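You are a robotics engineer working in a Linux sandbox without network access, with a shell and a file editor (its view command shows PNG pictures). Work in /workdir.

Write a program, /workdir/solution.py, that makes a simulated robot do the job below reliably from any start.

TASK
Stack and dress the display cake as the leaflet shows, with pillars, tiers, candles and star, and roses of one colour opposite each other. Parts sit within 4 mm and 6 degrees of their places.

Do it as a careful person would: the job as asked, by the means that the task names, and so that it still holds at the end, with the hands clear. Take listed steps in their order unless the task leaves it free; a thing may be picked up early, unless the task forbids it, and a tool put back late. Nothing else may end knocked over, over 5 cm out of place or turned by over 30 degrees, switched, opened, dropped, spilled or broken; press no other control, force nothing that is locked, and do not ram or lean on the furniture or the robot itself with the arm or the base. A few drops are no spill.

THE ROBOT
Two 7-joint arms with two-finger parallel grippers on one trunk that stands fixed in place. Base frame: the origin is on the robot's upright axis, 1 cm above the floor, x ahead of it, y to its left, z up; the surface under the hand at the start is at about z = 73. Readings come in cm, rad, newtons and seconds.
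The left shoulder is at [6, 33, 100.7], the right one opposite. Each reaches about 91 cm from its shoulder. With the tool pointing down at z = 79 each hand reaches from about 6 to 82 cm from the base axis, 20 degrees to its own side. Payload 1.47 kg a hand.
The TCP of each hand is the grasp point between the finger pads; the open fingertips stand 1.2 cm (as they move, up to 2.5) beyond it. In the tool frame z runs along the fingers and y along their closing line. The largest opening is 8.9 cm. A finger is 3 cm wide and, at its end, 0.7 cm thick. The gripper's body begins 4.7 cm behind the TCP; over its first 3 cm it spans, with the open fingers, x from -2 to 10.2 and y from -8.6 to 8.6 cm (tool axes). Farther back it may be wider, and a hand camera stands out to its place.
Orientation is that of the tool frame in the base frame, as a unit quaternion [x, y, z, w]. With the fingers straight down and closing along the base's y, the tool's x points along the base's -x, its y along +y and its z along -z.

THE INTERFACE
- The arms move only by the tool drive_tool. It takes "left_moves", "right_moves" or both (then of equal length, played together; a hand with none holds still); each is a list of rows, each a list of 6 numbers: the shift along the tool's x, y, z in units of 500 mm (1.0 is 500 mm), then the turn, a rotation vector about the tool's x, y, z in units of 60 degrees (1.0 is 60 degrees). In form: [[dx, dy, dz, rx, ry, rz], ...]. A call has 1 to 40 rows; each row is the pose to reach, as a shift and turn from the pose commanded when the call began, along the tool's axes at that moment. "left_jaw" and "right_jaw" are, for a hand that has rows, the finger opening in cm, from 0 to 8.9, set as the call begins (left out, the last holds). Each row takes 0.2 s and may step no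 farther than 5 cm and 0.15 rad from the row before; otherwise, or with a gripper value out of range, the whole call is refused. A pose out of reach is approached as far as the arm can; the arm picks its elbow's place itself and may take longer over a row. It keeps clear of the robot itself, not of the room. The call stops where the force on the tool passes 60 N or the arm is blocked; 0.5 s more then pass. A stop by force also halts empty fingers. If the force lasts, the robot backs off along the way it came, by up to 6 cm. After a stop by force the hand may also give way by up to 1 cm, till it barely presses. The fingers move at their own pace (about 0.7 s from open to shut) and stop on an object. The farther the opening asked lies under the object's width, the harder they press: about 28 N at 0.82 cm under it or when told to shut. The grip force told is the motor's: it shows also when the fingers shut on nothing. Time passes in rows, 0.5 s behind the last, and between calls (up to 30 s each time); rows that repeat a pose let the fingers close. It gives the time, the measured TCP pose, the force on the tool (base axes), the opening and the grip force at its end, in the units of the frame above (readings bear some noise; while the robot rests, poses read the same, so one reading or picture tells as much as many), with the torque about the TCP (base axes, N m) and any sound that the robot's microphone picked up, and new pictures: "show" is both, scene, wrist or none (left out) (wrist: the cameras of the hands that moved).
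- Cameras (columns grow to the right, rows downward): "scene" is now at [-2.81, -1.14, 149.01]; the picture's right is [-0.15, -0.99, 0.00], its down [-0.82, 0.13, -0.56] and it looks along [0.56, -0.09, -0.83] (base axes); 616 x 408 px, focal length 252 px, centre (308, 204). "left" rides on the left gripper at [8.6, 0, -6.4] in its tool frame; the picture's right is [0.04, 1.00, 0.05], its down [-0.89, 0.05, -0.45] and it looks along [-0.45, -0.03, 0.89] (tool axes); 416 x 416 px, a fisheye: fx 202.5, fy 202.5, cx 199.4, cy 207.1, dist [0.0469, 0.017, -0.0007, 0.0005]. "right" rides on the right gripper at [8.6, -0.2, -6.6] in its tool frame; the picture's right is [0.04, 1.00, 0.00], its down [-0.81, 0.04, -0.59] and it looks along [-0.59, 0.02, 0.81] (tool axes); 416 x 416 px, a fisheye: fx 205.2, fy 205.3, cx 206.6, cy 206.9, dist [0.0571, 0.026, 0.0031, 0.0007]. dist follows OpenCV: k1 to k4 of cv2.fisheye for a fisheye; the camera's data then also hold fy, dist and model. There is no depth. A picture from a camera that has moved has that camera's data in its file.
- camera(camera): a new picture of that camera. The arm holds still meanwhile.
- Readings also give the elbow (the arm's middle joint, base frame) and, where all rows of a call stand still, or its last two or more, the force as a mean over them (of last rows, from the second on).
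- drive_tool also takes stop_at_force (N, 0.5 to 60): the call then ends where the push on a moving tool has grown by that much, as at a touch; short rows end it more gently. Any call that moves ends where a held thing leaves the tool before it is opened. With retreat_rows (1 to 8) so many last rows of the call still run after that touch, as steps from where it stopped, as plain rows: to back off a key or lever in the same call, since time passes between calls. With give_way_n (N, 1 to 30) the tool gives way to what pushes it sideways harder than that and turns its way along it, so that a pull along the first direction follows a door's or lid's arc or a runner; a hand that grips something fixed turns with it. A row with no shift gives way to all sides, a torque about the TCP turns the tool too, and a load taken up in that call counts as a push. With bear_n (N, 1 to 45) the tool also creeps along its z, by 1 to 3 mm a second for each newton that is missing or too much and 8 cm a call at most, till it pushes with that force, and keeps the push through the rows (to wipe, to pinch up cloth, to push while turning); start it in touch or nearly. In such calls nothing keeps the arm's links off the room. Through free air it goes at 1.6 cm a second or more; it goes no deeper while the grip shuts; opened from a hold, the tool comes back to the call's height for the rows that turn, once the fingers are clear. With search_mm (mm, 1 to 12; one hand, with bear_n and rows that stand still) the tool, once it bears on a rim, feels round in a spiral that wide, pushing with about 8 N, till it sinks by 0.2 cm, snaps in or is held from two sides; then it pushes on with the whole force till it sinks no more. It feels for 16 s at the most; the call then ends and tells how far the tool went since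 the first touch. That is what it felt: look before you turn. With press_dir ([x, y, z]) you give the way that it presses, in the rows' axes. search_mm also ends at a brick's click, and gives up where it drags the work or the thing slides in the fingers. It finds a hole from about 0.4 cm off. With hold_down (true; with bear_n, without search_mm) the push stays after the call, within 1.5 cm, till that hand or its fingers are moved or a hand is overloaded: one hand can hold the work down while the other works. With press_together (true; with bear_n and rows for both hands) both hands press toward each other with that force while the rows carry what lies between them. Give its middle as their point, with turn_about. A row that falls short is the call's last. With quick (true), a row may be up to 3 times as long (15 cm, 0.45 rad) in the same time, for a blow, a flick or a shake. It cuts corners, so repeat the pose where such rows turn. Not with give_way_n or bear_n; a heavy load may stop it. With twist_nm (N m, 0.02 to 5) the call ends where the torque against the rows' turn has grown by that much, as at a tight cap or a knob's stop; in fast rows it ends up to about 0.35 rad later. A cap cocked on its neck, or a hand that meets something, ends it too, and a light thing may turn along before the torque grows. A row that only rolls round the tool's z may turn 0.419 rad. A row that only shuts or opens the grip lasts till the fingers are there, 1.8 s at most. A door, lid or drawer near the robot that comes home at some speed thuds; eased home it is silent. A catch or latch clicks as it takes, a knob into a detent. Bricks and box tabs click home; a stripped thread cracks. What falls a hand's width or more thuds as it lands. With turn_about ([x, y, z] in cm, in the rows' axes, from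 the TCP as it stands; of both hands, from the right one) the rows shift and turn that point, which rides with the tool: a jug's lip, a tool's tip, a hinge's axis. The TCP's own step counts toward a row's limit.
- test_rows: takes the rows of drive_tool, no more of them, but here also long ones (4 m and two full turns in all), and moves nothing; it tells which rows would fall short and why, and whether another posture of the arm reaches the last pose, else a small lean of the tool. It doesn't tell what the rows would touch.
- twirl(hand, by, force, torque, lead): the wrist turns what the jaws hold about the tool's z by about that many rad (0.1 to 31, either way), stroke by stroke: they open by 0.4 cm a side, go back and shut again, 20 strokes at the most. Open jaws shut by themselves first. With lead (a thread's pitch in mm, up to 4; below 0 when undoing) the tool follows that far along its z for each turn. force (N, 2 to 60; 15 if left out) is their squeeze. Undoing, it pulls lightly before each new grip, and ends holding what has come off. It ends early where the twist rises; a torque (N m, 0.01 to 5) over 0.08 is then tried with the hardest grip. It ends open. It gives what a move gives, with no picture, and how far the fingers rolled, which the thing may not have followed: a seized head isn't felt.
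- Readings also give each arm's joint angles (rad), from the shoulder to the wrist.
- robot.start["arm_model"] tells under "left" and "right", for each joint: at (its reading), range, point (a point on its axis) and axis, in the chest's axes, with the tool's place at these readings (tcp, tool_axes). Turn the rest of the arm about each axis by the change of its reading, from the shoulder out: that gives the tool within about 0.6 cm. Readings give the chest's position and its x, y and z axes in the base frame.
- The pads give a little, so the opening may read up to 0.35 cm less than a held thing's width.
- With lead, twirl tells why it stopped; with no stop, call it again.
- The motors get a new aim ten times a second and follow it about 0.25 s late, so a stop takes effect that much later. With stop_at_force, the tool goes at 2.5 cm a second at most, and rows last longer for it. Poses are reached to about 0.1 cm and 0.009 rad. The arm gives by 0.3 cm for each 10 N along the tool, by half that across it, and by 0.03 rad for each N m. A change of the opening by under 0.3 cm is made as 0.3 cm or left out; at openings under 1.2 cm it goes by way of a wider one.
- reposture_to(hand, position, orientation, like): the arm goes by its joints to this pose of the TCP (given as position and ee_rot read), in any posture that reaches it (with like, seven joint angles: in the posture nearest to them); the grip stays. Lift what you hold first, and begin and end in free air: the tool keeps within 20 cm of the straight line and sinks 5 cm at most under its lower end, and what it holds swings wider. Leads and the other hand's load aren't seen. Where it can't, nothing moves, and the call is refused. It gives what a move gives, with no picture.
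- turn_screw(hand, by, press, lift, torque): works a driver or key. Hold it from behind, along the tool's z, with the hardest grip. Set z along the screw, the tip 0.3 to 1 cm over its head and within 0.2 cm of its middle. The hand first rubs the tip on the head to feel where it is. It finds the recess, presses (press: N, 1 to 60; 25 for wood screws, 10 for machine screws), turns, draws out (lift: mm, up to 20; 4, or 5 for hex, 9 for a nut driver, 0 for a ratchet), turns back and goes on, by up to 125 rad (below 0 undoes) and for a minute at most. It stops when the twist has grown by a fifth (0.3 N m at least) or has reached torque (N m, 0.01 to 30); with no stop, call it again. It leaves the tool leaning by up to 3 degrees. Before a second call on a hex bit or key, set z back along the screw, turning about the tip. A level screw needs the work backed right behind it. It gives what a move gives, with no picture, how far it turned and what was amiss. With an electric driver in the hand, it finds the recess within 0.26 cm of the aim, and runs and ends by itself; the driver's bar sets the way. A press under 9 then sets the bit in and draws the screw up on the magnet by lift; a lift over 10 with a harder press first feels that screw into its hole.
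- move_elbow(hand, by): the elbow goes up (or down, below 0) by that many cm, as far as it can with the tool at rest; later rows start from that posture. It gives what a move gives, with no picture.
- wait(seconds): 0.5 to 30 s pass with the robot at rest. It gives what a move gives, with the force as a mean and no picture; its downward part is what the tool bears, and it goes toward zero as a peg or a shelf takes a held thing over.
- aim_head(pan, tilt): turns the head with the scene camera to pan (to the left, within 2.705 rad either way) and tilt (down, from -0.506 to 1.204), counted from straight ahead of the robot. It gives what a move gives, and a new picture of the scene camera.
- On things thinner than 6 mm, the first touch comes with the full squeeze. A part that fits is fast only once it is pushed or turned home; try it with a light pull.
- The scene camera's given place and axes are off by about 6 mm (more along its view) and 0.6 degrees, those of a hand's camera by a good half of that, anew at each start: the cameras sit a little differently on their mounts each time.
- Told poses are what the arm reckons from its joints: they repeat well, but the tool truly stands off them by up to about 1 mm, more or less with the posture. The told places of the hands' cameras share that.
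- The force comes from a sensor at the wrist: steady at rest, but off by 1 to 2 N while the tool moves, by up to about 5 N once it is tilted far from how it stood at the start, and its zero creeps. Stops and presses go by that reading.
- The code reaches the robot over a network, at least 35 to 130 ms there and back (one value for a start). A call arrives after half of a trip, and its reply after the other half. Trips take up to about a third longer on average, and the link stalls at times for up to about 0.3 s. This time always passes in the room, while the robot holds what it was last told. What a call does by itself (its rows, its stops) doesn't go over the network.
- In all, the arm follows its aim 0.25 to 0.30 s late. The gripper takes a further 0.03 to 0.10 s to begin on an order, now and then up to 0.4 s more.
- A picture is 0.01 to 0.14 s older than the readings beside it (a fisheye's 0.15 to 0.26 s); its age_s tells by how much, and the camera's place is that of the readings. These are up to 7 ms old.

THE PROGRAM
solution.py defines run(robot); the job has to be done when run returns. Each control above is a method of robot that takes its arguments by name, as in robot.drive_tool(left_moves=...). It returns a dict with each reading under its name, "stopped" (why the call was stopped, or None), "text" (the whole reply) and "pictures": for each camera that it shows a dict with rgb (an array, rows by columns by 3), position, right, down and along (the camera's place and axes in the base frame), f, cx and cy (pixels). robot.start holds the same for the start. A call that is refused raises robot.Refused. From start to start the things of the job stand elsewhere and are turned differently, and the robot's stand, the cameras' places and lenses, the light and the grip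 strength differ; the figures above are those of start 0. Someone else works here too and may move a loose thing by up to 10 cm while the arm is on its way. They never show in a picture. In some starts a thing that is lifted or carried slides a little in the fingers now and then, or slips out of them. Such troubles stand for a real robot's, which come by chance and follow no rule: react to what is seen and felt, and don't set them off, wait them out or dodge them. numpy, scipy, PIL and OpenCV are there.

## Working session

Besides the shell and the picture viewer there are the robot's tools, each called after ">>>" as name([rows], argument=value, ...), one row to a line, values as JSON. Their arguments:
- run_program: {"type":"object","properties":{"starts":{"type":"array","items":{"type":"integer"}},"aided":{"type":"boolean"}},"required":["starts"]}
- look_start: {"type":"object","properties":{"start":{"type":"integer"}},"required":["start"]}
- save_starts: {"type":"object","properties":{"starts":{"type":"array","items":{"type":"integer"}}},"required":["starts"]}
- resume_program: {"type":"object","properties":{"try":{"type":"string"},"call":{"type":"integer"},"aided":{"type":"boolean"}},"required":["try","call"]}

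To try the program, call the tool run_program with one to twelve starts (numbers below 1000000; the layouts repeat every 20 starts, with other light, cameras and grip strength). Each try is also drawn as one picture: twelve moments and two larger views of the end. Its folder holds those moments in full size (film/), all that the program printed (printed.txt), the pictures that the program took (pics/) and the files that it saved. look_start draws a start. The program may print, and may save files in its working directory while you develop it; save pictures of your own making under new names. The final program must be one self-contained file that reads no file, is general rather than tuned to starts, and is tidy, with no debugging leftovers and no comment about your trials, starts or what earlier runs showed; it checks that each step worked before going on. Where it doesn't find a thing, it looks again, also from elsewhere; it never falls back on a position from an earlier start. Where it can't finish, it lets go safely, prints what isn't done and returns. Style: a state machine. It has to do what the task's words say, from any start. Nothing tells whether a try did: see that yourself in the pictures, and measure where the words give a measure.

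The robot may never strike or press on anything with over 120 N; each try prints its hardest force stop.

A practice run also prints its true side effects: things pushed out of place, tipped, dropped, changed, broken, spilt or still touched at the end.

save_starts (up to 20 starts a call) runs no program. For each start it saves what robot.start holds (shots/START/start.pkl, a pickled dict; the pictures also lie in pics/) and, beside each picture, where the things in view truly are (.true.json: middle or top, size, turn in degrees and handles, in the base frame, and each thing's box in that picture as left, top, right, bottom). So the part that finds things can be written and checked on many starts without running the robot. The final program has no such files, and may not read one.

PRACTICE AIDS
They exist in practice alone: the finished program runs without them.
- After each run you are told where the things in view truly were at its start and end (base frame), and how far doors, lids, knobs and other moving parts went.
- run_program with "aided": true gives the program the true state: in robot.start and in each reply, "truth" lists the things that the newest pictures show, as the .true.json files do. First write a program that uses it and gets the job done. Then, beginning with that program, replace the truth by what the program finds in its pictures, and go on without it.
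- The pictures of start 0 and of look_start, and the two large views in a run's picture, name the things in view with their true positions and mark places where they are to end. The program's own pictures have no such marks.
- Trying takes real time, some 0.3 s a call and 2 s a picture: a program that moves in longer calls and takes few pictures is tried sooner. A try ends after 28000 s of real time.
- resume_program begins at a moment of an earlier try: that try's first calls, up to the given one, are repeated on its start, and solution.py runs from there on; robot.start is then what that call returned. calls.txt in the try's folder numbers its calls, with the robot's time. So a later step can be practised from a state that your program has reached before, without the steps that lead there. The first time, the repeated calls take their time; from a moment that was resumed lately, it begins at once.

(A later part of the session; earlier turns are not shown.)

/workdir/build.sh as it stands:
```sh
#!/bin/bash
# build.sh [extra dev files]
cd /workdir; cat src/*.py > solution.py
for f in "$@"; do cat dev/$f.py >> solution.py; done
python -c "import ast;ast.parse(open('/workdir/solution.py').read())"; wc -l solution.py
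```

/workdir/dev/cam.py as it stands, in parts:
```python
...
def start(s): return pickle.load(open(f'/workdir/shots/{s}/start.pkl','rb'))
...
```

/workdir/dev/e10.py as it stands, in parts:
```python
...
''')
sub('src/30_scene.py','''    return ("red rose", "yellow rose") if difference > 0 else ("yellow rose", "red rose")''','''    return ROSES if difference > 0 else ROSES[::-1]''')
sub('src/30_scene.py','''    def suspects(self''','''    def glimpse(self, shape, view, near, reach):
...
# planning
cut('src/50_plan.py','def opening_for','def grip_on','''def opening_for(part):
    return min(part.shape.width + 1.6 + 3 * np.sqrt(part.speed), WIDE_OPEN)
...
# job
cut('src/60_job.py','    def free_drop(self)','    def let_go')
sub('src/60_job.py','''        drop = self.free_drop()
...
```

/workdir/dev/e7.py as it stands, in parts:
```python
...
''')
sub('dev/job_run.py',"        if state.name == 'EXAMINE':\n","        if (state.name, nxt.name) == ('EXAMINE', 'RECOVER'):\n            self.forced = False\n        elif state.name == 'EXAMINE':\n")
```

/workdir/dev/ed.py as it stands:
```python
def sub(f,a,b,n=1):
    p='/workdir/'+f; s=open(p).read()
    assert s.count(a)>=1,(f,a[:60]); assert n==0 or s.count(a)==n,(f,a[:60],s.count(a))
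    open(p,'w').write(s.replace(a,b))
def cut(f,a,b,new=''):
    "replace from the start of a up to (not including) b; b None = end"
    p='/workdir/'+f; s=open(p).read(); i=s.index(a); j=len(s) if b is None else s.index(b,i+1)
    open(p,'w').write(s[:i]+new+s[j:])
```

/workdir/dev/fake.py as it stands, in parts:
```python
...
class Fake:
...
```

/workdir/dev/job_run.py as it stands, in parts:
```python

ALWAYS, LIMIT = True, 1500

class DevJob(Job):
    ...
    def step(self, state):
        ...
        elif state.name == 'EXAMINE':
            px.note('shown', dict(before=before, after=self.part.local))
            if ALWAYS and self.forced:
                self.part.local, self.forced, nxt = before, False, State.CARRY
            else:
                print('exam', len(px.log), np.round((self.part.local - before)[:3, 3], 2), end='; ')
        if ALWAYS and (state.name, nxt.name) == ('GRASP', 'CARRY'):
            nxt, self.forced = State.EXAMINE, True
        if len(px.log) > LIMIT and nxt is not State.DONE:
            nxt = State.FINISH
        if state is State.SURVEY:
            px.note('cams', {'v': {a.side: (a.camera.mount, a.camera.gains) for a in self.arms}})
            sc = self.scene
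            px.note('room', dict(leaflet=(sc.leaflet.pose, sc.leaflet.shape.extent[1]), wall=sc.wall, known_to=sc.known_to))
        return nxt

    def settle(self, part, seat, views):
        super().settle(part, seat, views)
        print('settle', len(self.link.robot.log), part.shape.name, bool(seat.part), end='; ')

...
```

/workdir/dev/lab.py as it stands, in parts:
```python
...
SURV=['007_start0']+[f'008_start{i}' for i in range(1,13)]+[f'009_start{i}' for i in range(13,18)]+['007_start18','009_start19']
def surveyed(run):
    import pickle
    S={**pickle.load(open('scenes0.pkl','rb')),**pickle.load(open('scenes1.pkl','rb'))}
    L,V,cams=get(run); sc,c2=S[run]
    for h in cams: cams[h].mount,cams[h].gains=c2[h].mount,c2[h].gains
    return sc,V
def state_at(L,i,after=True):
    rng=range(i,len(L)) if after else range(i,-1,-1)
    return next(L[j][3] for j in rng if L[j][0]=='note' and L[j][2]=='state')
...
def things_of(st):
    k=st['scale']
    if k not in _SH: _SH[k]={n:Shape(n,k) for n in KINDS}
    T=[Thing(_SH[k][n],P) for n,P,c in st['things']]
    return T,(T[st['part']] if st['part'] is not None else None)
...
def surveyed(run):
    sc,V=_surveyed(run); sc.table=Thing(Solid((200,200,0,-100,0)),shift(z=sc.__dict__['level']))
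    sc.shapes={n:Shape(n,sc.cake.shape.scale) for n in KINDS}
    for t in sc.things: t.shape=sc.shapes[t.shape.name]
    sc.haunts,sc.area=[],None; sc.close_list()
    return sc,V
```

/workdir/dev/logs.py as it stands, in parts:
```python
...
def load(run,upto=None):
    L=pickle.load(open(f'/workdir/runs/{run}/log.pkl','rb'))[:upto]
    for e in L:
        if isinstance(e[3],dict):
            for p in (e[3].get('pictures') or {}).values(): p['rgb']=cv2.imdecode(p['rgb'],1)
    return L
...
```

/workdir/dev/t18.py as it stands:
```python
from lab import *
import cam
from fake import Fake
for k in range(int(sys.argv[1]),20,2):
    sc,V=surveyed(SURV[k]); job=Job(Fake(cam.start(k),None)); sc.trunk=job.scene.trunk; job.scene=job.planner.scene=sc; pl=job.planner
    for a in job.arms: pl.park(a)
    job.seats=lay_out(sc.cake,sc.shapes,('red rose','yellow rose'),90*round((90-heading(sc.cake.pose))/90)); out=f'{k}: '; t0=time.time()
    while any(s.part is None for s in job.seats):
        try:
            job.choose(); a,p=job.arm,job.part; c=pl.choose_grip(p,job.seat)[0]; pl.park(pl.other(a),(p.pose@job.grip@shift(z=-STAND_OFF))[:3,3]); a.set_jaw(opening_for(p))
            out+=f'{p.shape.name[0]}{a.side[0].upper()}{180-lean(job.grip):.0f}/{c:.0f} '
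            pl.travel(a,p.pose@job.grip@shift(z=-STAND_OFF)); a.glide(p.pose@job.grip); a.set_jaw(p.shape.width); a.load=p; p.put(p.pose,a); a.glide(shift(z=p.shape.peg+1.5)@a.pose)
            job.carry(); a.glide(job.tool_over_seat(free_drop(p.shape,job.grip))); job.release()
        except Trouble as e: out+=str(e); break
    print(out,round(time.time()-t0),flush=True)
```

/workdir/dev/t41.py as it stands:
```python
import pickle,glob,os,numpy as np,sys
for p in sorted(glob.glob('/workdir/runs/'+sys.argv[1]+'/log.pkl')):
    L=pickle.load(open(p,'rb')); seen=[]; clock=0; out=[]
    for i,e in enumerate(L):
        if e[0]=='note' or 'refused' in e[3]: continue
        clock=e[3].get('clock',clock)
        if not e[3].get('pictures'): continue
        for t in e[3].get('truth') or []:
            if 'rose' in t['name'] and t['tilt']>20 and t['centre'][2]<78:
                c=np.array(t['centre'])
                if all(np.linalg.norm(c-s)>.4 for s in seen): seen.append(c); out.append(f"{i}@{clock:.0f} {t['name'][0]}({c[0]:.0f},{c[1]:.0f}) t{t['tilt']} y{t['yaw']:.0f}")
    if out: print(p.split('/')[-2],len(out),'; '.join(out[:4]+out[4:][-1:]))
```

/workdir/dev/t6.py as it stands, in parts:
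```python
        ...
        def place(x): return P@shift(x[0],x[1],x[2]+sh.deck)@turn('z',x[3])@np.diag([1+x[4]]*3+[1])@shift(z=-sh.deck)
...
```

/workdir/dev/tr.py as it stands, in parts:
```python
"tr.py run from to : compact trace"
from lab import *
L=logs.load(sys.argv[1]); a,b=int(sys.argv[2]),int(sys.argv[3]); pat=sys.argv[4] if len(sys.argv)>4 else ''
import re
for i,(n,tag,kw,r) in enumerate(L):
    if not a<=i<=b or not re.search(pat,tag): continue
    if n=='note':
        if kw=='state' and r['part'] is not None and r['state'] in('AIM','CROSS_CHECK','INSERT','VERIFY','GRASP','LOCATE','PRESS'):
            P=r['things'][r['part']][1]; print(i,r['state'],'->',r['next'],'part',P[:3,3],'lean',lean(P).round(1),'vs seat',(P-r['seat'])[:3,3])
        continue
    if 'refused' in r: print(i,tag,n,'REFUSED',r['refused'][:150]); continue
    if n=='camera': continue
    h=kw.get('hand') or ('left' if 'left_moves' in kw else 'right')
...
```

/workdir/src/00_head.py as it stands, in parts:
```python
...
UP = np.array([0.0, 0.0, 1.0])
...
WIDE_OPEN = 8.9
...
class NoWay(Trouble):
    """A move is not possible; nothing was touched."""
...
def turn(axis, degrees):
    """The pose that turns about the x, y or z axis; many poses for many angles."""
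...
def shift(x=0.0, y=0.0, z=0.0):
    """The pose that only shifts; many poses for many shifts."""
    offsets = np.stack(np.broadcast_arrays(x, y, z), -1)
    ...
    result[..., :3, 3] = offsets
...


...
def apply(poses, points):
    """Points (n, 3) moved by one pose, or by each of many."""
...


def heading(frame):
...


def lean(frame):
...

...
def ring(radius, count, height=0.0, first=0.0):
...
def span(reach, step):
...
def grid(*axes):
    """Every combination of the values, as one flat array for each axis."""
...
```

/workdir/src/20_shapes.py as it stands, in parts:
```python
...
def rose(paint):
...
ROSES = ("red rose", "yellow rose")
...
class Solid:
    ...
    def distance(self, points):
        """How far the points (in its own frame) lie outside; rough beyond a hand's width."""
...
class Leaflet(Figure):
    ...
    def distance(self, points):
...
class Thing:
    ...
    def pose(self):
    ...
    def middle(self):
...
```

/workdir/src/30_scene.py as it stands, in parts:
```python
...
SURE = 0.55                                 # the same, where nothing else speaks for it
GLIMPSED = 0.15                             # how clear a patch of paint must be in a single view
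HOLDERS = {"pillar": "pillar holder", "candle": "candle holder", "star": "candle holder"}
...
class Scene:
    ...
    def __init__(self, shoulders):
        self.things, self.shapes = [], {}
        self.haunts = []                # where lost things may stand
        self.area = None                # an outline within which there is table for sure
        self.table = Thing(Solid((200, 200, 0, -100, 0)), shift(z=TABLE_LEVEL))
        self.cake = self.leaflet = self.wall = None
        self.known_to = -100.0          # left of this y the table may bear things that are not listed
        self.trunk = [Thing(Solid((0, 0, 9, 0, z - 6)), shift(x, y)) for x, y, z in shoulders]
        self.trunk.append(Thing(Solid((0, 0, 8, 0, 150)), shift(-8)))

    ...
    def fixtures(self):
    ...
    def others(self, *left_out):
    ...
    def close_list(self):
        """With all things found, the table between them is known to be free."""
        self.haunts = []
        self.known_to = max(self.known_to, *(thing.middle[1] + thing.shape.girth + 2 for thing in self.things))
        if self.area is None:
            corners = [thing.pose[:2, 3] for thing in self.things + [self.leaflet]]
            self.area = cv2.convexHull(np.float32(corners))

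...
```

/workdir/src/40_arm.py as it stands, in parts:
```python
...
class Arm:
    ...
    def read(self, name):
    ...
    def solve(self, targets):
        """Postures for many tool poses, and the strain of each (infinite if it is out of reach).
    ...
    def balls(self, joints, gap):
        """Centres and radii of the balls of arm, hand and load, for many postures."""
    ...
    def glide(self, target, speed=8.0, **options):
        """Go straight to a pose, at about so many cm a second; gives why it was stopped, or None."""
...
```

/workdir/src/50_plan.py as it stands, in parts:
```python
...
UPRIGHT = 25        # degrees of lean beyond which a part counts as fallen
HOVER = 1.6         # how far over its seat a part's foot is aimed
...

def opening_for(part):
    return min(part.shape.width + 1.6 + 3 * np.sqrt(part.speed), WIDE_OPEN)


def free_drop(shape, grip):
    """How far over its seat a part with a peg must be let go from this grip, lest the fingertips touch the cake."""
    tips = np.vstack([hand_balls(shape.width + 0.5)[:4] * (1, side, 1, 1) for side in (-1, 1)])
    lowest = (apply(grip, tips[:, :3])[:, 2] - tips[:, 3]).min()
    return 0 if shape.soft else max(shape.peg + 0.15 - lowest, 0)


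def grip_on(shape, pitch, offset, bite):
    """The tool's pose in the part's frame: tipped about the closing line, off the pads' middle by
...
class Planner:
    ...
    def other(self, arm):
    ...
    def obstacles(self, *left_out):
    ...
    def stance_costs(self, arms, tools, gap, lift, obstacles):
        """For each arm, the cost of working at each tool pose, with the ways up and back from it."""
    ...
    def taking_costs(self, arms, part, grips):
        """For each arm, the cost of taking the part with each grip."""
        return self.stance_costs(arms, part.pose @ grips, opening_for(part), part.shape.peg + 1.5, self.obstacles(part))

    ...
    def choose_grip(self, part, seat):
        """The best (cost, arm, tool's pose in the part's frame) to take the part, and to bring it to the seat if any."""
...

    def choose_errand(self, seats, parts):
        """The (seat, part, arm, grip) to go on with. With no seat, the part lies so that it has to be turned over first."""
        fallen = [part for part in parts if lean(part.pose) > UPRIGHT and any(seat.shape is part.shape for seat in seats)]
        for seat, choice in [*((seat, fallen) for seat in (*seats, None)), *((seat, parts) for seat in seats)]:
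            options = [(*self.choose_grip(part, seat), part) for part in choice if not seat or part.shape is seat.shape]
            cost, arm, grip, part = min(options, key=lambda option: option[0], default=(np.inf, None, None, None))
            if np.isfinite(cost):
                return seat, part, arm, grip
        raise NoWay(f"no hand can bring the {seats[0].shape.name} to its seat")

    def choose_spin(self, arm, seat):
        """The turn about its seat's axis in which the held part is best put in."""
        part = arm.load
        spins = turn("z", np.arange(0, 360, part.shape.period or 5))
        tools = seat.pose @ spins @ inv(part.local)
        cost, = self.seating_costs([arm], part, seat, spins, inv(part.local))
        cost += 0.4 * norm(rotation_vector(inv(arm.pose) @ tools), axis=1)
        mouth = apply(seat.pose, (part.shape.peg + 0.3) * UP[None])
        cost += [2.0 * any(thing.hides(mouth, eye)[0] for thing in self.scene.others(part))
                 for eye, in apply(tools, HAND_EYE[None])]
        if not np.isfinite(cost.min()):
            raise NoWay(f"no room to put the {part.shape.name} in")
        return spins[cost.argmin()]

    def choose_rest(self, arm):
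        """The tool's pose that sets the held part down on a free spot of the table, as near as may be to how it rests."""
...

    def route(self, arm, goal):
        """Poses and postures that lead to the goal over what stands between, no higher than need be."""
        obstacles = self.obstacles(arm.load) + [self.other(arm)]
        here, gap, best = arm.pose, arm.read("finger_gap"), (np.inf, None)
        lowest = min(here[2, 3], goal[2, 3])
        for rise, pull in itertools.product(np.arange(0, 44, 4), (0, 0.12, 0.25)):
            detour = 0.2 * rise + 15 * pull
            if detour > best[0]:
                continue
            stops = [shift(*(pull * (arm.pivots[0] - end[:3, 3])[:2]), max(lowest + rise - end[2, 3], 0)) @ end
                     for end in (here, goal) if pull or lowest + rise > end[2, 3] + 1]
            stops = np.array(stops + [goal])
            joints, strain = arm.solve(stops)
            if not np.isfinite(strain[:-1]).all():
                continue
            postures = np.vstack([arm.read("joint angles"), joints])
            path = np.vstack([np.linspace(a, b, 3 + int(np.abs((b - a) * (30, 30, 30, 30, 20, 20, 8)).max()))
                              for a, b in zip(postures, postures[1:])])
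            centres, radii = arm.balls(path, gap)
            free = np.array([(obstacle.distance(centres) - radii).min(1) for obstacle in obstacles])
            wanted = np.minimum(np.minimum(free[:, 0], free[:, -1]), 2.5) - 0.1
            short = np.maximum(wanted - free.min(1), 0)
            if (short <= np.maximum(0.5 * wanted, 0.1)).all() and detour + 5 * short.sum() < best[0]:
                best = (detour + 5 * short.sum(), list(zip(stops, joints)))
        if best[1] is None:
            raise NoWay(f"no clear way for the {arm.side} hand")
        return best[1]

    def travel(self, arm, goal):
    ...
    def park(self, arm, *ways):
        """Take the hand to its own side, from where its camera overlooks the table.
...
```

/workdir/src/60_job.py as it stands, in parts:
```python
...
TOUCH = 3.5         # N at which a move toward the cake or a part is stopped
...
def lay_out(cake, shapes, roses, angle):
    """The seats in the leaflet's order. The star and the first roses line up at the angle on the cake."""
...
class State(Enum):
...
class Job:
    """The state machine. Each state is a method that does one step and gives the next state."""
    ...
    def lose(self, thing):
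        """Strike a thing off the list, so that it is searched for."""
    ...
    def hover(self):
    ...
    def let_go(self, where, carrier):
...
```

```bash
cd /workdir/dev && cat >> t18b.py <<'E'
arm=a; goal=job.hover(); print('goal',goal[:3,3],arm.solve(goal[None])); obstacles=pl.obstacles(arm.load)+[pl.other(arm)]; here=arm.pose; lowest=min(here[2,3],goal[2,3])
for rise,pull in itertools.product((0,4,8,12,16,20,24,32),(0,0.12,0.25)):
    stops=[shift(*(pull*(arm.pivots[0]-end[:3,3])[:2]),max(lowest+rise-end[2,3],0))@end for end in (here,goal) if pull or lowest+rise>end[2,3]+1]
    stops=np.array(stops+[goal]); joints,strain=arm.solve(stops)
    postures=np.vstack([arm.read("joint angles"),joints]); path=np.vstack([np.linspace(x,y,30) for x,y in zip(postures,postures[1:])])
    c,r=arm.balls(path,0.6); free=np.array([(o.distance(c)-r).min(1) for o in obstacles]); wanted=np.minimum(np.minimum(free[:,0],free[:,-1]),2.5)-0.1
    short=np.maximum(wanted-free.min(1),0); bad=np.flatnonzero(short>np.maximum(.5*wanted,.1))
    print(rise,pull,strain,[(getattr(getattr(obstacles[i],'shape',None),'name',i-len(obstacles)),round(wanted[i],1),round(free[i].min(),1),free[i].argmin()) for i in bad][:3])
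E
python t18b.py | tail -25 | sed 's/np.float64//g; s/np.int64//g' | cut -c1-170
```

```text
goal [ 60.62  -4.85 103.39] (array([[ 0.77,  0.44, -0.04,  1.4 , -0.49,  1.07, -1.92]]), array([0.]))
0 0 [0.] [('middle tier', (2.4), (-0.4), (14)), ('top tier', (0.7), (-1.3), (15)), ('candle', (2.4), (-0.8), (14))]
0 0.12 [2.39 0.   0.  ] [('middle tier', (2.4), (-0.2), (46)), ('candle', (2.4), (0.4), (47)), ('star', (1.7), (-0.2), (8))]
0 0.25 [2.32 0.   0.  ] [('star', (1.7), (-0.2), (5))]
4 0 [1.88 0.  ] [('middle tier', (2.4), (-0.2), (49)), ('top tier', (0.7), (-0.6), (48)), ('candle', (2.4), (-0.6), (47))]
4 0.12 [1.79 0.   0.  ] [('middle tier', (2.4), (-0.2), (47)), ('candle', (2.4), (0.3), (48)), ('star', (1.7), (-0.2), (8))]
4 0.25 [2.12 0.   0.  ] [('star', (1.7), (-0.2), (4))]
8 0 [2.02 0.  ] [('middle tier', (2.4), (0.4), (52)), ('top tier', (0.7), (-0.2), (50)), ('candle', (2.4), (-0.5), (49))]
8 0.12 [1.75 0.   0.  ] [('middle tier', (2.4), (0.9), (48)), ('candle', (2.4), (0.5), (48)), ('star', (1.7), (-0.2), (9))]
8 0.25 [1.44 0.   0.  ] [('star', (1.7), (-0.2), (4))]
12 0 [inf  0.] [('middle tier', (2.4), (0.7), (54)), ('top tier', (0.7), (-0.2), (50)), ('candle', (2.4), (0.1), (50))]
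12 0.12 [1.93 0.   0.  ] [('candle', (2.4), (0.9), (48)), ('star', (1.7), (-0.0), (10))]
12 0.25 [1.74 0.   0.  ] [('star', (1.7), (-0.2), (6))]
16 0 [inf  0.] [('middle tier', (2.4), (1.0), (54)), ('top tier', (0.7), (-0.2), (51)), ('candle', (2.4), (1.1), (50))]
16 0.12 [2.07 0.   0.  ] [('candle', (2.4), (1.1), (49)), ('star', (1.7), (0.6), (8))]
16 0.25 [1.93 0.   0.  ] [('star', (1.7), (-0.2), (6))]
20 0 [inf  0.  0.] [('candle', (2.4), (0.7), (50))]
20 0.12 [inf  0.  0.] []
20 0.25 [2.08 0.   0.  ] [('star', (1.7), (0.2), (5))]
24 0 [inf  0.  0.] []
24 0.12 [inf  0.  0.] []
24 0.25 [inf  0.  0.] [('star', (1.7), (0.6), (5))]
32 0 [inf inf  0.] []
32 0.12 [inf  0.  0.] []
32 0.25 [inf  0.  0.] []
```

```bash
cd /workdir/dev && cat > e11.py <<'E'
from ed import *
cut('src/50_plan.py','    def route(self','            path = np.vstack','''    def route(self, arm, goal):
        """Poses and postures that lead to the goal over what stands between, no higher than need be."""
        def climb(end, height, pull):
            """Stops on the way from an end up to that height, drawn in toward the shoulder by a share (pull)."""
            rise = max(height - end[2, 3], 0)
            upward = [shift(z=min(rise, 7) if pull else rise) @ end] if rise > 1 else []
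            return upward + [shift(*(pull * (arm.pivots[0] - end[:3, 3])[:2]), rise) @ end] * bool(pull)

        obstacles = self.obstacles(arm.load) + [self.other(arm)]
        here, gap, best = arm.pose, arm.read("finger_gap"), (np.inf, None)
        for over, pull in itertools.product(np.arange(0, 44, 4), (0, 0.12, 0.25)):
            height, detour = min(here[2, 3], goal[2, 3]) + over, 0.2 * over + 15 * pull
            if detour > best[0]:
                continue
            stops = np.array(climb(here, height, pull) + climb(goal, height, pull)[::-1] + [goal])
            joints, strain = arm.solve(stops)
            stops, joints = (each[np.r_[np.isfinite(strain[:-1]), True]] for each in (stops, joints))
            postures = np.vstack([arm.read("joint angles"), joints])
''')
sub('src/30_scene.py','GLIMPSED = 0.15 ','GLIMPSED = 0.2  ')
sub('dev/job_run.py','ALWAYS, LIMIT = True, 1500','ALWAYS, LIMIT, DROPS = False, 1500, 3')
sub('dev/job_run.py','''        if len(px.log) > LIMIT''','''        if state is State.PURSUE:
            print('pursue', len(px.log), nxt.name, [round(t.speed, 2) for t in self.scene.things if t.speed], end='; ')
        if DROPS and nxt is State.CARRY:
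            self.drops = getattr(self, 'drops', 0) + 1
            if self.part.shape.name not in ROSES:
                nxt = State.FINISH
            elif self.drops % (DROPS + 1):
                self.drop_it(); self.troubles = 0; nxt = State.RECOVER
        if len(px.log) > LIMIT''')
sub('dev/job_run.py','''    def settle(''','''    def drop_it(self):
        arm, rng = self.arm, np.random.default_rng(len(self.link.robot.log))
        self.part.shape.rest = rng.choice([75, 85, 100])
        try:
            tool = shift(z=rng.uniform(0.2, 0.9)) @ self.planner.choose_rest(arm)
        finally:
            self.part.shape.rest = 62
        self.planner.park(self.planner.other(arm), tool[:3, 3])
        self.planner.travel(arm, shift(z=2 * HOVER) @ tool)
        arm.glide(tool, 2.0, stop_at_force=TOUCH)
        self.let_go(self.part.pose, None)
        self.lose(self.part)

    def settle(''')
E
python e11.py; python t18.py 10 | head -1;  cd ..; ./build.sh harness job_run
```

```text
10: yR15/6 rR15/6 rR15/7 yR15/20 pR0/3 pR15/3 pR15/4 pR15/4 mL15/3 tL15/3 cL30/12 cR30/11 cL30/8 cL30/9 sL15/8  39
2099 solution.pyTraceback (most recent call last):
  File "/workdir/dev/t18.py", line 15, in <module>
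    print(out,round(time.time()-t0),flush=True)
    ~~~~~^^^^^^^^^^^^^^^^^^^^^^^^^^^^^^^^^^^^^^
BrokenPipeError: [Errno 32] Broken pipe
Exception ignored on flushing sys.stdout:
BrokenPipeError: [Errno 32] Broken pipe
```

>>> run_program(starts=[35,3,28], aided=true)

```text
start 35: the program ran to its end; ended at 1336 s after 854 calls; force stops 0; side effects: none; picture: runs/022_start35/film.png
truly, at the start (base frame, cm): bottom cake tier middle [41.4, -11.7, 78.4], turned -83.0 degrees; cake pillar middle [47.9, 12.7, 79.8], turned 74.0 degrees; cake pillar middle [52.6, 9.4, 79.8], turned 129.0 degrees; cake pillar middle [44.6, 7.9, 79.8], turned 113.0 degrees; cake pillar middle [49.4, 4.6, 79.8], turned 179.0 degrees; red sugar rose middle [23.9, -26.2, 76.6], turned -123.0 degrees; yellow sugar rose middle [57.4, -30.4, 76.6], turned 120.0 degrees; red sugar rose middle [62.7, -29.8, 76.6], turned -14.0 degrees; yellow sugar rose middle [43.0, -45.9, 76.6], turned 92.0 degrees; middle cake tier middle [32.2, 12.3, 78.9], turned -89.0 degrees; top cake tier middle [25.8, -15.1, 77.0], turned 76.0 degrees; cake candle middle [44.5, -28.7, 79.6], turned -60.0 degrees; cake candle middle [44.3, -33.5, 79.6], turned 169.0 degrees; cake candle middle [50.3, -28.9, 79.6], turned 16.0 degrees; cake candle middle [49.9, -38.5, 79.6], turned -7.0 degrees; star topper middle [50.1, -33.7, 79.7], turned -20.0 degrees
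truly, at the end (base frame, cm): bottom cake tier middle [41.4, -11.7, 78.4], turned -83.0 degrees; cake pillar middle [47.9, 12.7, 79.8], turned 74.0 degrees; cake pillar middle [52.6, 9.4, 79.8], turned 129.0 degrees; cake pillar middle [44.6, 7.9, 79.8], turned 113.0 degrees; cake pillar middle [49.4, 4.6, 79.8], turned 179.0 degrees; red sugar rose middle [47.7, -10.9, 82.0], turned -113.0 degrees; yellow sugar rose middle [34.4, -36.6, 75.9], turned -147.0 degrees; red sugar rose middle [61.5, -23.4, 75.9], turned 68.0 degrees; yellow sugar rose middle [42.1, -18.0, 82.0], turned 81.0 degrees; middle cake tier middle [32.2, 12.3, 78.9], turned -89.0 degrees; top cake tier middle [25.8, -15.1, 77.0], turned 76.0 degrees; cake candle middle [44.5, -28.7, 79.6], turned -60.0 degrees; cake candle middle [44.3, -33.5, 79.6], turned 169.0 degrees; cake candle middle [50.3, -28.9, 79.6], turned 16.0 degrees; cake candle middle [49.9, -38.5, 79.6], turned -7.0 degrees; star topper middle [50.1, -33.7, 79.7], turned -20.0 degrees
pursue 156 CHOOSE []; set_down: the red rose had to be set down
  @ 175 181; pursue 214 CHOOSE []; exam 283 [-0.05 -0.03  0.03]; pursue 321 CHOOSE []; set_down: the red rose had to be set down
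  @ 337 344; pursue 376 CHOOSE []; exam 445 [-0.08 -0.05  0.  ]; pursue 485 CHOOSE []; pursue 566 LOCATE [np.float64(0.57)]; locate: no room to take the yellow rose
  @ 566 575; pursue 610 CHOOSE []; pursue 663 CHOOSE []; exam 733 [-0.02 -0.06 -0.02]; pursue 770 CHOOSE []; set_down: the yellow rose had to be set down
  @ 789 796; pursue 829 CHOOSE []; exam 919 [-0.05 -0.07  0.07]; choose: no hand can bring the yellow rose to its seat
  @ 939 939; choose: no hand can bring the yellow rose to its seat
  @ 941 941; choose: no hand can bring the yellow rose to its seat
  @ 943 943; choose: no hand can bring the yellow rose to its seat
  @ 945 945; choose: no hand can bring the yellow rose to its seat
  @ 947 947; choose: no hand can bring the yellow rose to its seat
  @ 949 949; choose: no hand can bring the yellow rose to its seat
  @ 951 951; choose: no hand can bring the yellow rose to its seat
  @ 953 953; choose: no hand can bring the yellow rose to its seat
  @ 955 955; choose: no hand can bring the yellow rose to its seat
  @ 957 957; choose: no hand can bring the yellow rose to its seat
  @ 959 959; choose: no hand can bring the yellow rose to its seat
Not done: yellow rose, red rose, pillar, pillar, pillar, pillar, middle tier, top tier, candle, candle, candle, candle, star

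start 3: the program ran to its end; ended at 1988 s after 1414 calls; force stops 0; side effects: none; picture: runs/022_start3/film.png
truly, at the start (base frame, cm): bottom cake tier middle [52.0, -7.2, 76.6], turned -97.0 degrees; cake pillar middle [60.3, 14.3, 78.1], turned -75.0 degrees; cake pillar middle [66.1, 14.3, 78.1], turned -59.0 degrees; cake pillar middle [60.3, 8.5, 78.1], turned -74.0 degrees; cake pillar middle [66.1, 8.5, 78.1], turned -118.0 degrees; yellow sugar rose middle [65.5, -21.6, 74.9], turned 93.0 degrees; red sugar rose middle [34.9, -31.1, 74.9], turned 33.0 degrees; yellow sugar rose middle [29.6, -6.3, 74.9], turned -26.0 degrees; red sugar rose middle [41.8, -39.0, 74.9], turned 89.0 degrees; middle cake tier middle [45.8, 19.1, 77.2], turned -78.0 degrees; top cake tier middle [35.4, -17.2, 75.3], turned 179.0 degrees; cake candle middle [46.7, -22.7, 77.9], turned -61.0 degrees; cake candle middle [47.4, -27.4, 77.9], turned -19.0 degrees; cake candle middle [52.4, -21.9, 77.9], turned -146.0 degrees; cake candle middle [53.8, -31.4, 77.9], turned 163.0 degrees; star topper middle [53.1, -26.6, 77.9], turned -102.0 degrees
truly, at the end (base frame, cm): bottom cake tier middle [52.0, -7.2, 76.6], turned -97.0 degrees; cake pillar middle [60.3, 14.3, 78.1], turned -75.0 degrees; cake pillar middle [66.1, 14.3, 78.1], turned -59.0 degrees; cake pillar middle [60.3, 8.5, 78.1], turned -74.0 degrees; cake pillar middle [66.1, 8.5, 78.1], turned -118.0 degrees; yellow sugar rose middle [37.2, 1.8, 74.2], turned 93.0 degrees; red sugar rose middle [34.9, -31.1, 74.9], turned 33.0 degrees; yellow sugar rose middle [29.6, -6.3, 74.9], turned -26.0 degrees; red sugar rose middle [41.8, -39.0, 74.9], turned 89.0 degrees; middle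 cake tier middle [45.8, 19.1, 77.2], turned -78.0 degrees; top cake tier middle [35.4, -17.2, 75.3], turned 179.0 degrees; cake candle middle [46.7, -22.7, 77.9], turned -61.0 degrees; cake candle middle [47.4, -27.4, 77.9], turned -19.0 degrees; cake candle middle [52.4, -21.9, 77.9], turned -146.0 degrees; cake candle middle [53.8, -31.4, 77.9], turned 163.0 degrees; star topper middle [53.1, -26.6, 77.9], turned -102.0 degrees
pursue 171 CHOOSE []; exam 244 [-0.24 -0.06  0.11]; pursue 365 CHOOSE []; exam 434 [-0.27  0.08 -0.  ]; pursue 477 CHOOSE []; exam 549 [ 0.02 -0.13 -0.01]; alarm 555 yel; exam 608 [-0.13  0.21 -0.06]; pursue 646 CHOOSE []; exam 715 [ 0.2   0.03 -0.06]; pursue 754 CHOOSE []; exam 823 [-0.12  0.26 -0.15]; pursue 861 CHOOSE []; exam 932 [-0.27 -0.08  0.03]; carry: no room to put the yellow rose in
  @ 932 932; pursue 972 CHOOSE []; exam 1041 [-0.13  0.01 -0.06]; pursue 1079 CHOOSE []; exam 1176 [ 0.13  0.13 -0.06]; pursue 1215 CHOOSE []; exam 1284 [-0.37 -0.22 -0.12]; carry: no room to put the yellow rose in
  @ 1284 1284; pursue 1404 CHOOSE []; exam 1473 [-0.41  0.66 -0.55]; pursue 1511 CHOOSE []; Not done: yellow rose, red rose, yellow rose, red rose, pillar, pillar, pillar, pillar, middle tier, top tier, candle, candle, candle, candle, star

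start 28: the program ran to its end; ended at 2035 s after 1429 calls; force stops 0; side effects: none; picture: runs/022_start28/film.png
truly, at the start (base frame, cm): bottom cake tier middle [57.2, -8.9, 78.0], turned -100.0 degrees; cake pillar middle [59.5, 17.9, 79.7], turned 5.0 degrees; cake pillar middle [65.2, 20.8, 79.7], turned 179.0 degrees; cake pillar middle [62.4, 12.2, 79.7], turned 22.0 degrees; cake pillar middle [68.1, 15.1, 79.7], turned 126.0 degrees; red sugar rose middle [67.9, -24.1, 76.0], turned -52.0 degrees; yellow sugar rose middle [42.9, 5.5, 76.0], turned -9.0 degrees; red sugar rose middle [47.5, -41.6, 76.0], turned -113.0 degrees; yellow sugar rose middle [43.1, -13.0, 76.0], turned -20.0 degrees; middle cake tier middle [45.5, 19.7, 78.6], turned -73.0 degrees; top cake tier middle [38.4, -23.3, 76.5], turned -162.0 degrees; cake candle middle [53.0, -24.4, 79.4], turned 20.0 degrees; cake candle middle [53.0, -29.7, 79.4], turned 133.0 degrees; cake candle middle [59.3, -24.3, 79.4], turned 91.0 degrees; cake candle middle [59.5, -35.0, 79.4], turned -79.0 degrees; star topper middle [59.4, -29.6, 79.4], turned -14.0 degrees
truly, at the end (base frame, cm): bottom cake tier middle [62.1, -5.9, 78.0], turned -100.0 degrees; cake pillar middle [59.5, 17.9, 79.7], turned 5.0 degrees; cake pillar middle [65.2, 20.8, 79.7], turned 179.0 degrees; cake pillar middle [62.4, 12.2, 79.7], turned 22.0 degrees; cake pillar middle [68.1, 15.1, 79.7], turned 126.0 degrees; red sugar rose middle [69.0, -7.2, 82.0], turned -100.0 degrees; yellow sugar rose middle [42.9, 5.5, 76.0], turned -9.0 degrees; red sugar rose middle [47.5, -41.6, 76.0], turned -113.0 degrees; yellow sugar rose middle [43.6, -10.7, 75.3], turned -86.0 degrees; middle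 cake tier middle [45.5, 19.7, 78.6], turned -73.0 degrees; top cake tier middle [38.4, -23.3, 76.5], turned -162.0 degrees; cake candle middle [53.0, -24.4, 79.4], turned 20.0 degrees; cake candle middle [53.0, -29.7, 79.4], turned 133.0 degrees; cake candle middle [59.3, -24.3, 79.4], turned 91.0 degrees; cake candle middle [59.5, -35.0, 79.4], turned -79.0 degrees; star topper middle [59.4, -29.6, 79.4], turned -14.0 degrees
survey: the views of the bottom tier do not agree
  @ 15 150; pursue 330 CHOOSE []; exam 406 [-0.13  0.1   0.07]; pursue 475 CHOOSE []; exam 547 [-0.16  0.02  0.05]; pursue 587 CHOOSE []; set_down: the red rose had to be set down
  @ 604 632; pursue 721 CHOOSE []; exam 789 [ 0.06 -0.24  0.16]; alarm 795 red; exam 848 [-0.01  0.02  0.03]; pursue 912 CHOOSE []; exam 983 [-0.01  0.07  0.09]; pursue 1049 CHOOSE []; exam 1121 [-0.18  0.08  0.09]; pursue 1161 CHOOSE []; exam 1233 [-0.18  0.03  0.05]; pursue 1310 CHOOSE []; set_down: the yellow rose had to be set down
  @ 1327 1334; pursue 1367 CHOOSE []; exam 1438 [-0.13 -0.06  0.14]; pursue 1474 CHOOSE []; set_down: the yellow rose had to be set down
  @ 1491 1496; pursue 1532 CHOOSE []; Not done: yellow rose, red rose, yellow rose, pillar, pillar, pillar, pillar, middle tier, top tier, candle, candle, candle, candle, star
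```

```bash
cd /workdir/dev && sed -i 's/out\[:4\]+out\[4:\]\[-1:\]/out[:int(sys.argv[2])]/' t41.py && python t41.py '022*' 40; python tr.py 022_start35 552 576 | cut -c1-90; cat > t44.py <<'E'
from lab import *
L=logs.load(sys.argv[1]); st=state_at(L,int(sys.argv[2]),False); T,p=things_of(st)
for t in T:
    if t.shape.name not in('candle','pillar'): print(t.shape.name,t.middle,lean(t.pose).round(),np.degrees(np.arctan2(t.pose[1,2],t.pose[0,2])).round())
E
python t44.py 022_start35 940
```

```text
022_start28 7 303@433 r(38,-9) t62 y81; 417@583 r(46,-2) t63 y104; 558@768 r(42,-2) t131 y-147; 1285@1701 y(38,-10) t131 y58; 1341@1780 y(43,-11) t79 y78; 1488@1973 y(44,-14) t180 y-75; 1503@1996 y(44,-11) t80 y-86
022_start3 10 143@244 y(34,3) t130 y112; 255@399 y(38,1) t79 y-94; 446@635 y(38,0) t80 y-98; 619@861 y(37,0) t63 y145; 727@1004 y(37,1) t80 y107; 834@1142 y(37,1) t62 y24; 1053@1425 y(38,1) t62 y87; 1188@1589 y(36,1) t80 y91; 1297@1728 y(38,1) t62 y103; 1485@1951 y(37,2) t80 y93
022_start35 13 129@224 r(56,-22) t180 y-167; 187@300 r(56,-20) t63 y43; 293@433 r(57,-21) t180 y-146; 350@506 r(56,-21) t63 y-151; 455@638 r(59,-22) t79 y70; 459@645 r(62,-23) t80 y68; 555@786 y(32,-33) t79 y-147; 558@789 y(33,-34) t79 y-147; 561@791 y(34,-36) t79 y-147; 564@793 y(34,-36) t79 y-147; 639@904 y(28,-27) t63 y131; 743@1043 y(57,-23) t180 y-66; 803@1130 y(28,-26) t80 y9
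552 pursue yellow  repos r 784 [ 30.87 -25.08  99.51] F [ 0.3  0.2 -0.1] g 3.64 0.1 
553 pursue yellow  drive r 785 [ 30.89 -25.08  99.51] F [ 0.4  0.3 -0.2] g 8.88 0.1 
554 pursue yellow  drive r 786 [ 30.89 -25.08  99.51] F [ 0.3  0.3 -0.2] g 8.88 0.1 
556 pursue yellow  repos r 788 [ 35.36 -32.22  84.03] F [0.4 0.3 0. ] g 8.88 0.1 
557 pursue yellow  drive r 789 [ 35.37 -32.2   84.05] F [ 0.4  0.2 -0. ] g 8.88 0.1 
559 pursue yellow  drive r 790 [ 35.37 -32.2   84.05] F [ 0.4  0.2 -0. ] g 8.88 0.0 
560 pursue yellow  drive r 791 [ 35.37 -32.2   84.05] F [ 0.4  0.2 -0. ] g 8.88 0.0 
562 pursue yellow  drive r 792 [ 35.37 -32.2   84.05] F [ 0.5  0.2 -0. ] g 8.88 0.0 
563 pursue yellow  drive r 793 [ 35.37 -32.2   84.05] F [ 0.5  0.2 -0. ] g 8.88 0.0 
566 locate yellow  drive r 797 [ 35.37 -32.2   84.05] F [0.4 0.2 0. ] g 6.48 0.1 
567 locate yellow  repos r 800 [ 36.11 -38.73  84.05] F [-0.1  0.4  0.3] g 6.48 0.2 
568 locate yellow  repos r 803 [ 36.72 -41.92  84.11] F [-0.6  0.  -0.2] g 6.48 0.1 
569 locate yellow  drive r 804 [ 36.72 -41.92  84.11] F [-0.5  0.2 -0.1] g 6.48 0.0 
570 locate yellow  drive r 805 [ 36.72 -41.92  84.11] F [-0.5  0.2 -0.1] g 6.48 0.0 
572 locate yellow  drive r 806 [ 36.72 -41.92  84.11] F [-0.5  0.2 -0.1] g 6.48 0.0 
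573 locate yellow  drive r 808 [ 36.72 -41.92  84.11] F [-0.5  0.2 -0.1] g 6.48 0.2 
bottom tier [ 41.45 -11.61  81.94] 0.0 0.0
candle holder [ 44.3  -33.36  77.32] 0.0 0.0
pillar holder [48.59  8.58 79.05] 0.0 0.0
middle tier [32.28 12.32 80.59] 0.0 0.0
top tier [ 25.81 -15.02  77.71] 0.0 0.0
red rose [ 47.75 -10.85  82.85] 0.0 0.0
star [ 50.12 -33.64  81.17] 0.0 0.0
red rose [ 62.3  -23.74  76.06] 79.0 -25.0
yellow rose [ 34.76 -37.28  76.04] 81.0 -60.0
yellow rose [ 42.2  -17.91  82.85] 0.0 0.0Traceback (most recent call last):
  File "/workdir/dev/tr.py", line 9, in <module>
    P=r['things'][r['part']][1]; print(i,r['state'],'->',r['next'],'part',P[:3,3],'lean',lean(P).round(1),'vs seat',(P-r['seat'])[:3,3])
                                                                                                                     ~^~~~~~~~~~
TypeError: unsupported operand type(s) for -: 'float' and 'NoneType'
```

```bash
cd /workdir/dev && cat > e12.py <<'E'
from ed import *
cut('src/50_plan.py','def opening_for','def free_drop','''def opening_for(part, grip):
    """The opening that clears the part, also if it lies along the closing line or slips along."""
    askew = 2 * abs(grip[2, 1]) * part.shape.grip
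    return min(max(part.shape.width + 1.6, askew + 1) + 3 * np.sqrt(part.speed), WIDE_OPEN)


''')
sub('src/50_plan.py','''        """For each arm, the cost of taking the part with each grip."""
        return self.stance_costs(arms, part.pose @ grips, opening_for(part), part.shape.peg + 1.5, self.obstacles(part))''',
'''        """For each arm, the cost of taking the part with each of some like grips."""
        opening = max((opening_for(part, grip) for grip in grips), default=0)
        return self.stance_costs(arms, part.pose @ grips, opening, part.shape.peg + 1.5, self.obstacles(part))''')
sub('src/60_job.py','opening_for(part)','opening_for(part, self.grip)',2)
cut('src/50_plan.py','    def choose_errand','    def choose_spin','''    def choose_pinch(self, rose):
        """The best (cost, arm, tool's pose in the rose's frame) to take its bloom anyhow, out of a tight place."""
        best, upright = (np.inf, None, None), inv(rose.pose) @ shift(*rose.middle - rose.shape.grip * UP)
        pitch, offset, bite, flip = grid(span(45, 15), span(1, 0.5), (0.8, 0.4), (0, 180))
        pinches = turn("z", flip) @ grip_on(rose.shape, pitch, offset, bite)
        for bearing in range(0, 180, 10):
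            grips = upright @ turn("z", bearing) @ pinches
            for arm, total in zip(self.arms, self.taking_costs(self.arms, rose, grips)):
                total += 10 * np.abs(grips[:, 2, 1]) + 4 * offset ** 2 + 2.5 / bite
                if total.min() < best[0]:
                    best = (total.min(), arm, grips[total.argmin()])
        return best

    def choose_errand(self, seats, parts):
        """The (seat, part, arm, grip) to go on with. With no seat, the part has to be laid down anew first."""
        def offers(seat, choice):
            return [(*self.choose_grip(part, seat), seat, part) for part in choice if not seat or part.shape is seat.shape]

        fallen = [part for part in parts if lean(part.pose) > UPRIGHT and any(seat.shape is part.shape for seat in seats)]
        pinches = ([(*self.choose_pinch(part), None, part)] for part in fallen if part.shape.name in ROSES)
        for options in itertools.chain((offers(seat, fallen) for seat in (*seats, None)),
                                       (offers(seat, parts) for seat in seats), pinches):
            cost, arm, grip, seat, part = min(options, key=lambda option: option[0], default=[np.inf] * 5)
            if np.isfinite(cost):
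                return seat, part, arm, grip
        raise NoWay(f"no hand can bring the {seats[0].shape.name} to its seat")

''')
sub('src/30_scene.py','''        self.haunts = []
        self.known_to =''','''        self.haunts = []
        room = min(apply(inv(self.wall), thing.middle[None])[0, 1] - thing.shape.girth for thing in self.things)
        self.wall = self.wall @ shift(y=min(room, 0))
        self.known_to =''')
sub('src/30_scene.py','''"""With all things found, the table between them is known to be free."""''','''"""With all things found, the table between them is known to be free, and the wall to lie beyond them."""''')
E
python e12.py; sed -i 's/opening_for(p)/opening_for(p,job.grip)/' t18.py; cat > t45.py <<'E'
"monte carlo: fallen roses, which errand"
from lab import *
import cam, collections
from fake import Fake
rng=np.random.default_rng(int(sys.argv[1])); C=collections.Counter(); TT=[]
for k in range(int(sys.argv[1]),20,2):
    sc,V=surveyed(SURV[k]); job=Job(Fake(cam.start(k),None)); sc.trunk=job.scene.trunk; job.scene=job.planner.scene=sc; pl=job.planner; wall=sc.wall
    seats=lay_out(sc.cake,sc.shapes,ROSES,90*round((90-heading(sc.cake.pose))/90))
    for mode in ('lie','flip','creep','creep'):
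        p=rng.choice([t for t in sc.things if t.shape.name in ROSES]); P0=p.local; sh=p.shape; sc.wall=wall
        A=turn('z',rng.uniform(0,360))@turn('y',dict(lie=rng.choice([62,80,131]),flip=180,creep=rng.choice([80,80,131]))[mode])@shift(z=-sh.body); A=shift(z=sc.level-apply(A,sh.points)[:,2].min())@A
        def hit(P):
            pts=apply(P,sh.points[::5])
            for t in sc.others(p)+[sc.leaflet]:
                if t.distance(pts).min()<=0: return getattr(t.shape,'name','leaflet')
            if apply(inv(wall),pts)[:,1].min()<-2.5: return 'wall'
            if sc.fixtures[-1].distance(pts).min()<=0: return 'back'
            if P[0,3]<min(t.middle[0] for t in sc.things)-9 or P[1,3]>30: return 'away'
        while True:
            P=shift(*P0[:2,3]+ring(rng.uniform(4,10),1,0,rng.uniform(0,360))[0,:2])@A
            if not hit(P): break
        h=''
        if mode=='creep':
            d=shift(*ring(0.1,1,0,rng.uniform(0,360))[0])
            while not (h:=hit(d@P)): P=d@P
        p.local=P; sc.close_list(); t0=time.time()
        if h!='away':
            try:
                s,_,a,g=pl.choose_errand([s for s in seats if s.shape is sh],[p]); r='seat' if s else 'pinch' if abs(g[2,1])>.01 else 'turn'
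            except NoWay: r='NONE'
            TT.append(time.time()-t0)
        else: r=''
        C[f'{mode} {h} {r}']+=1; p.local=P0
print(sorted(C.items())); print(np.sort(TT).round(1))
E
export OMP_NUM_THREADS=1 OPENBLAS_NUM_THREADS=1; python t45.py 0 > o0.txt 2>&1 & python t45.py 1 > o1.txt 2>&1; wait; cat o0.txt o1.txt
```

```text
[('creep away ', 6), ('creep back NONE', 1), ('creep candle holder pinch', 2), ('creep candle holder seat', 1), ('creep leaflet pinch', 2), ('creep leaflet seat', 1), ('creep leaflet turn', 1), ('creep pillar holder turn', 1), ('creep wall NONE', 1), ('creep wall pinch', 2), ('creep yellow rose pinch', 1), ('creep yellow rose turn', 1), ('flip  turn', 10), ('lie  pinch', 3), ('lie  seat', 5), ('lie  turn', 2)]
[1.  1.5 1.6 1.9 2.1 2.1 2.1 2.2 2.3 2.3 2.5 2.6 2.6 2.9 3.1 3.2 3.2 3.2 3.3 3.6 3.9 4.2 4.3 4.4 4.4 4.4 4.5 4.6 4.9 5.1 5.1 5.1 5.5 6.1]
[('creep away ', 6), ('creep back NONE', 2), ('creep back pinch', 1), ('creep bottom tier pinch', 1), ('creep leaflet pinch', 4), ('creep middle tier pinch', 1), ('creep pillar holder seat', 1), ('creep wall NONE', 1), ('creep wall pinch', 2), ('creep wall turn', 1), ('flip  turn', 10), ('lie  pinch', 1), ('lie  seat', 4), ('lie  turn', 5)]
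[1.1 1.7 1.8 1.8 1.9 2.1 2.2 2.3 2.5 2.5 3.2 3.3 3.4 3.4 3.6 3.6 3.7 3.8 3.9 4.4 4.4 4.5 4.5 4.5 4.5 4.6 4.6 4.7 4.7 4.7 5.1 5.1 5.1 5.8]
```

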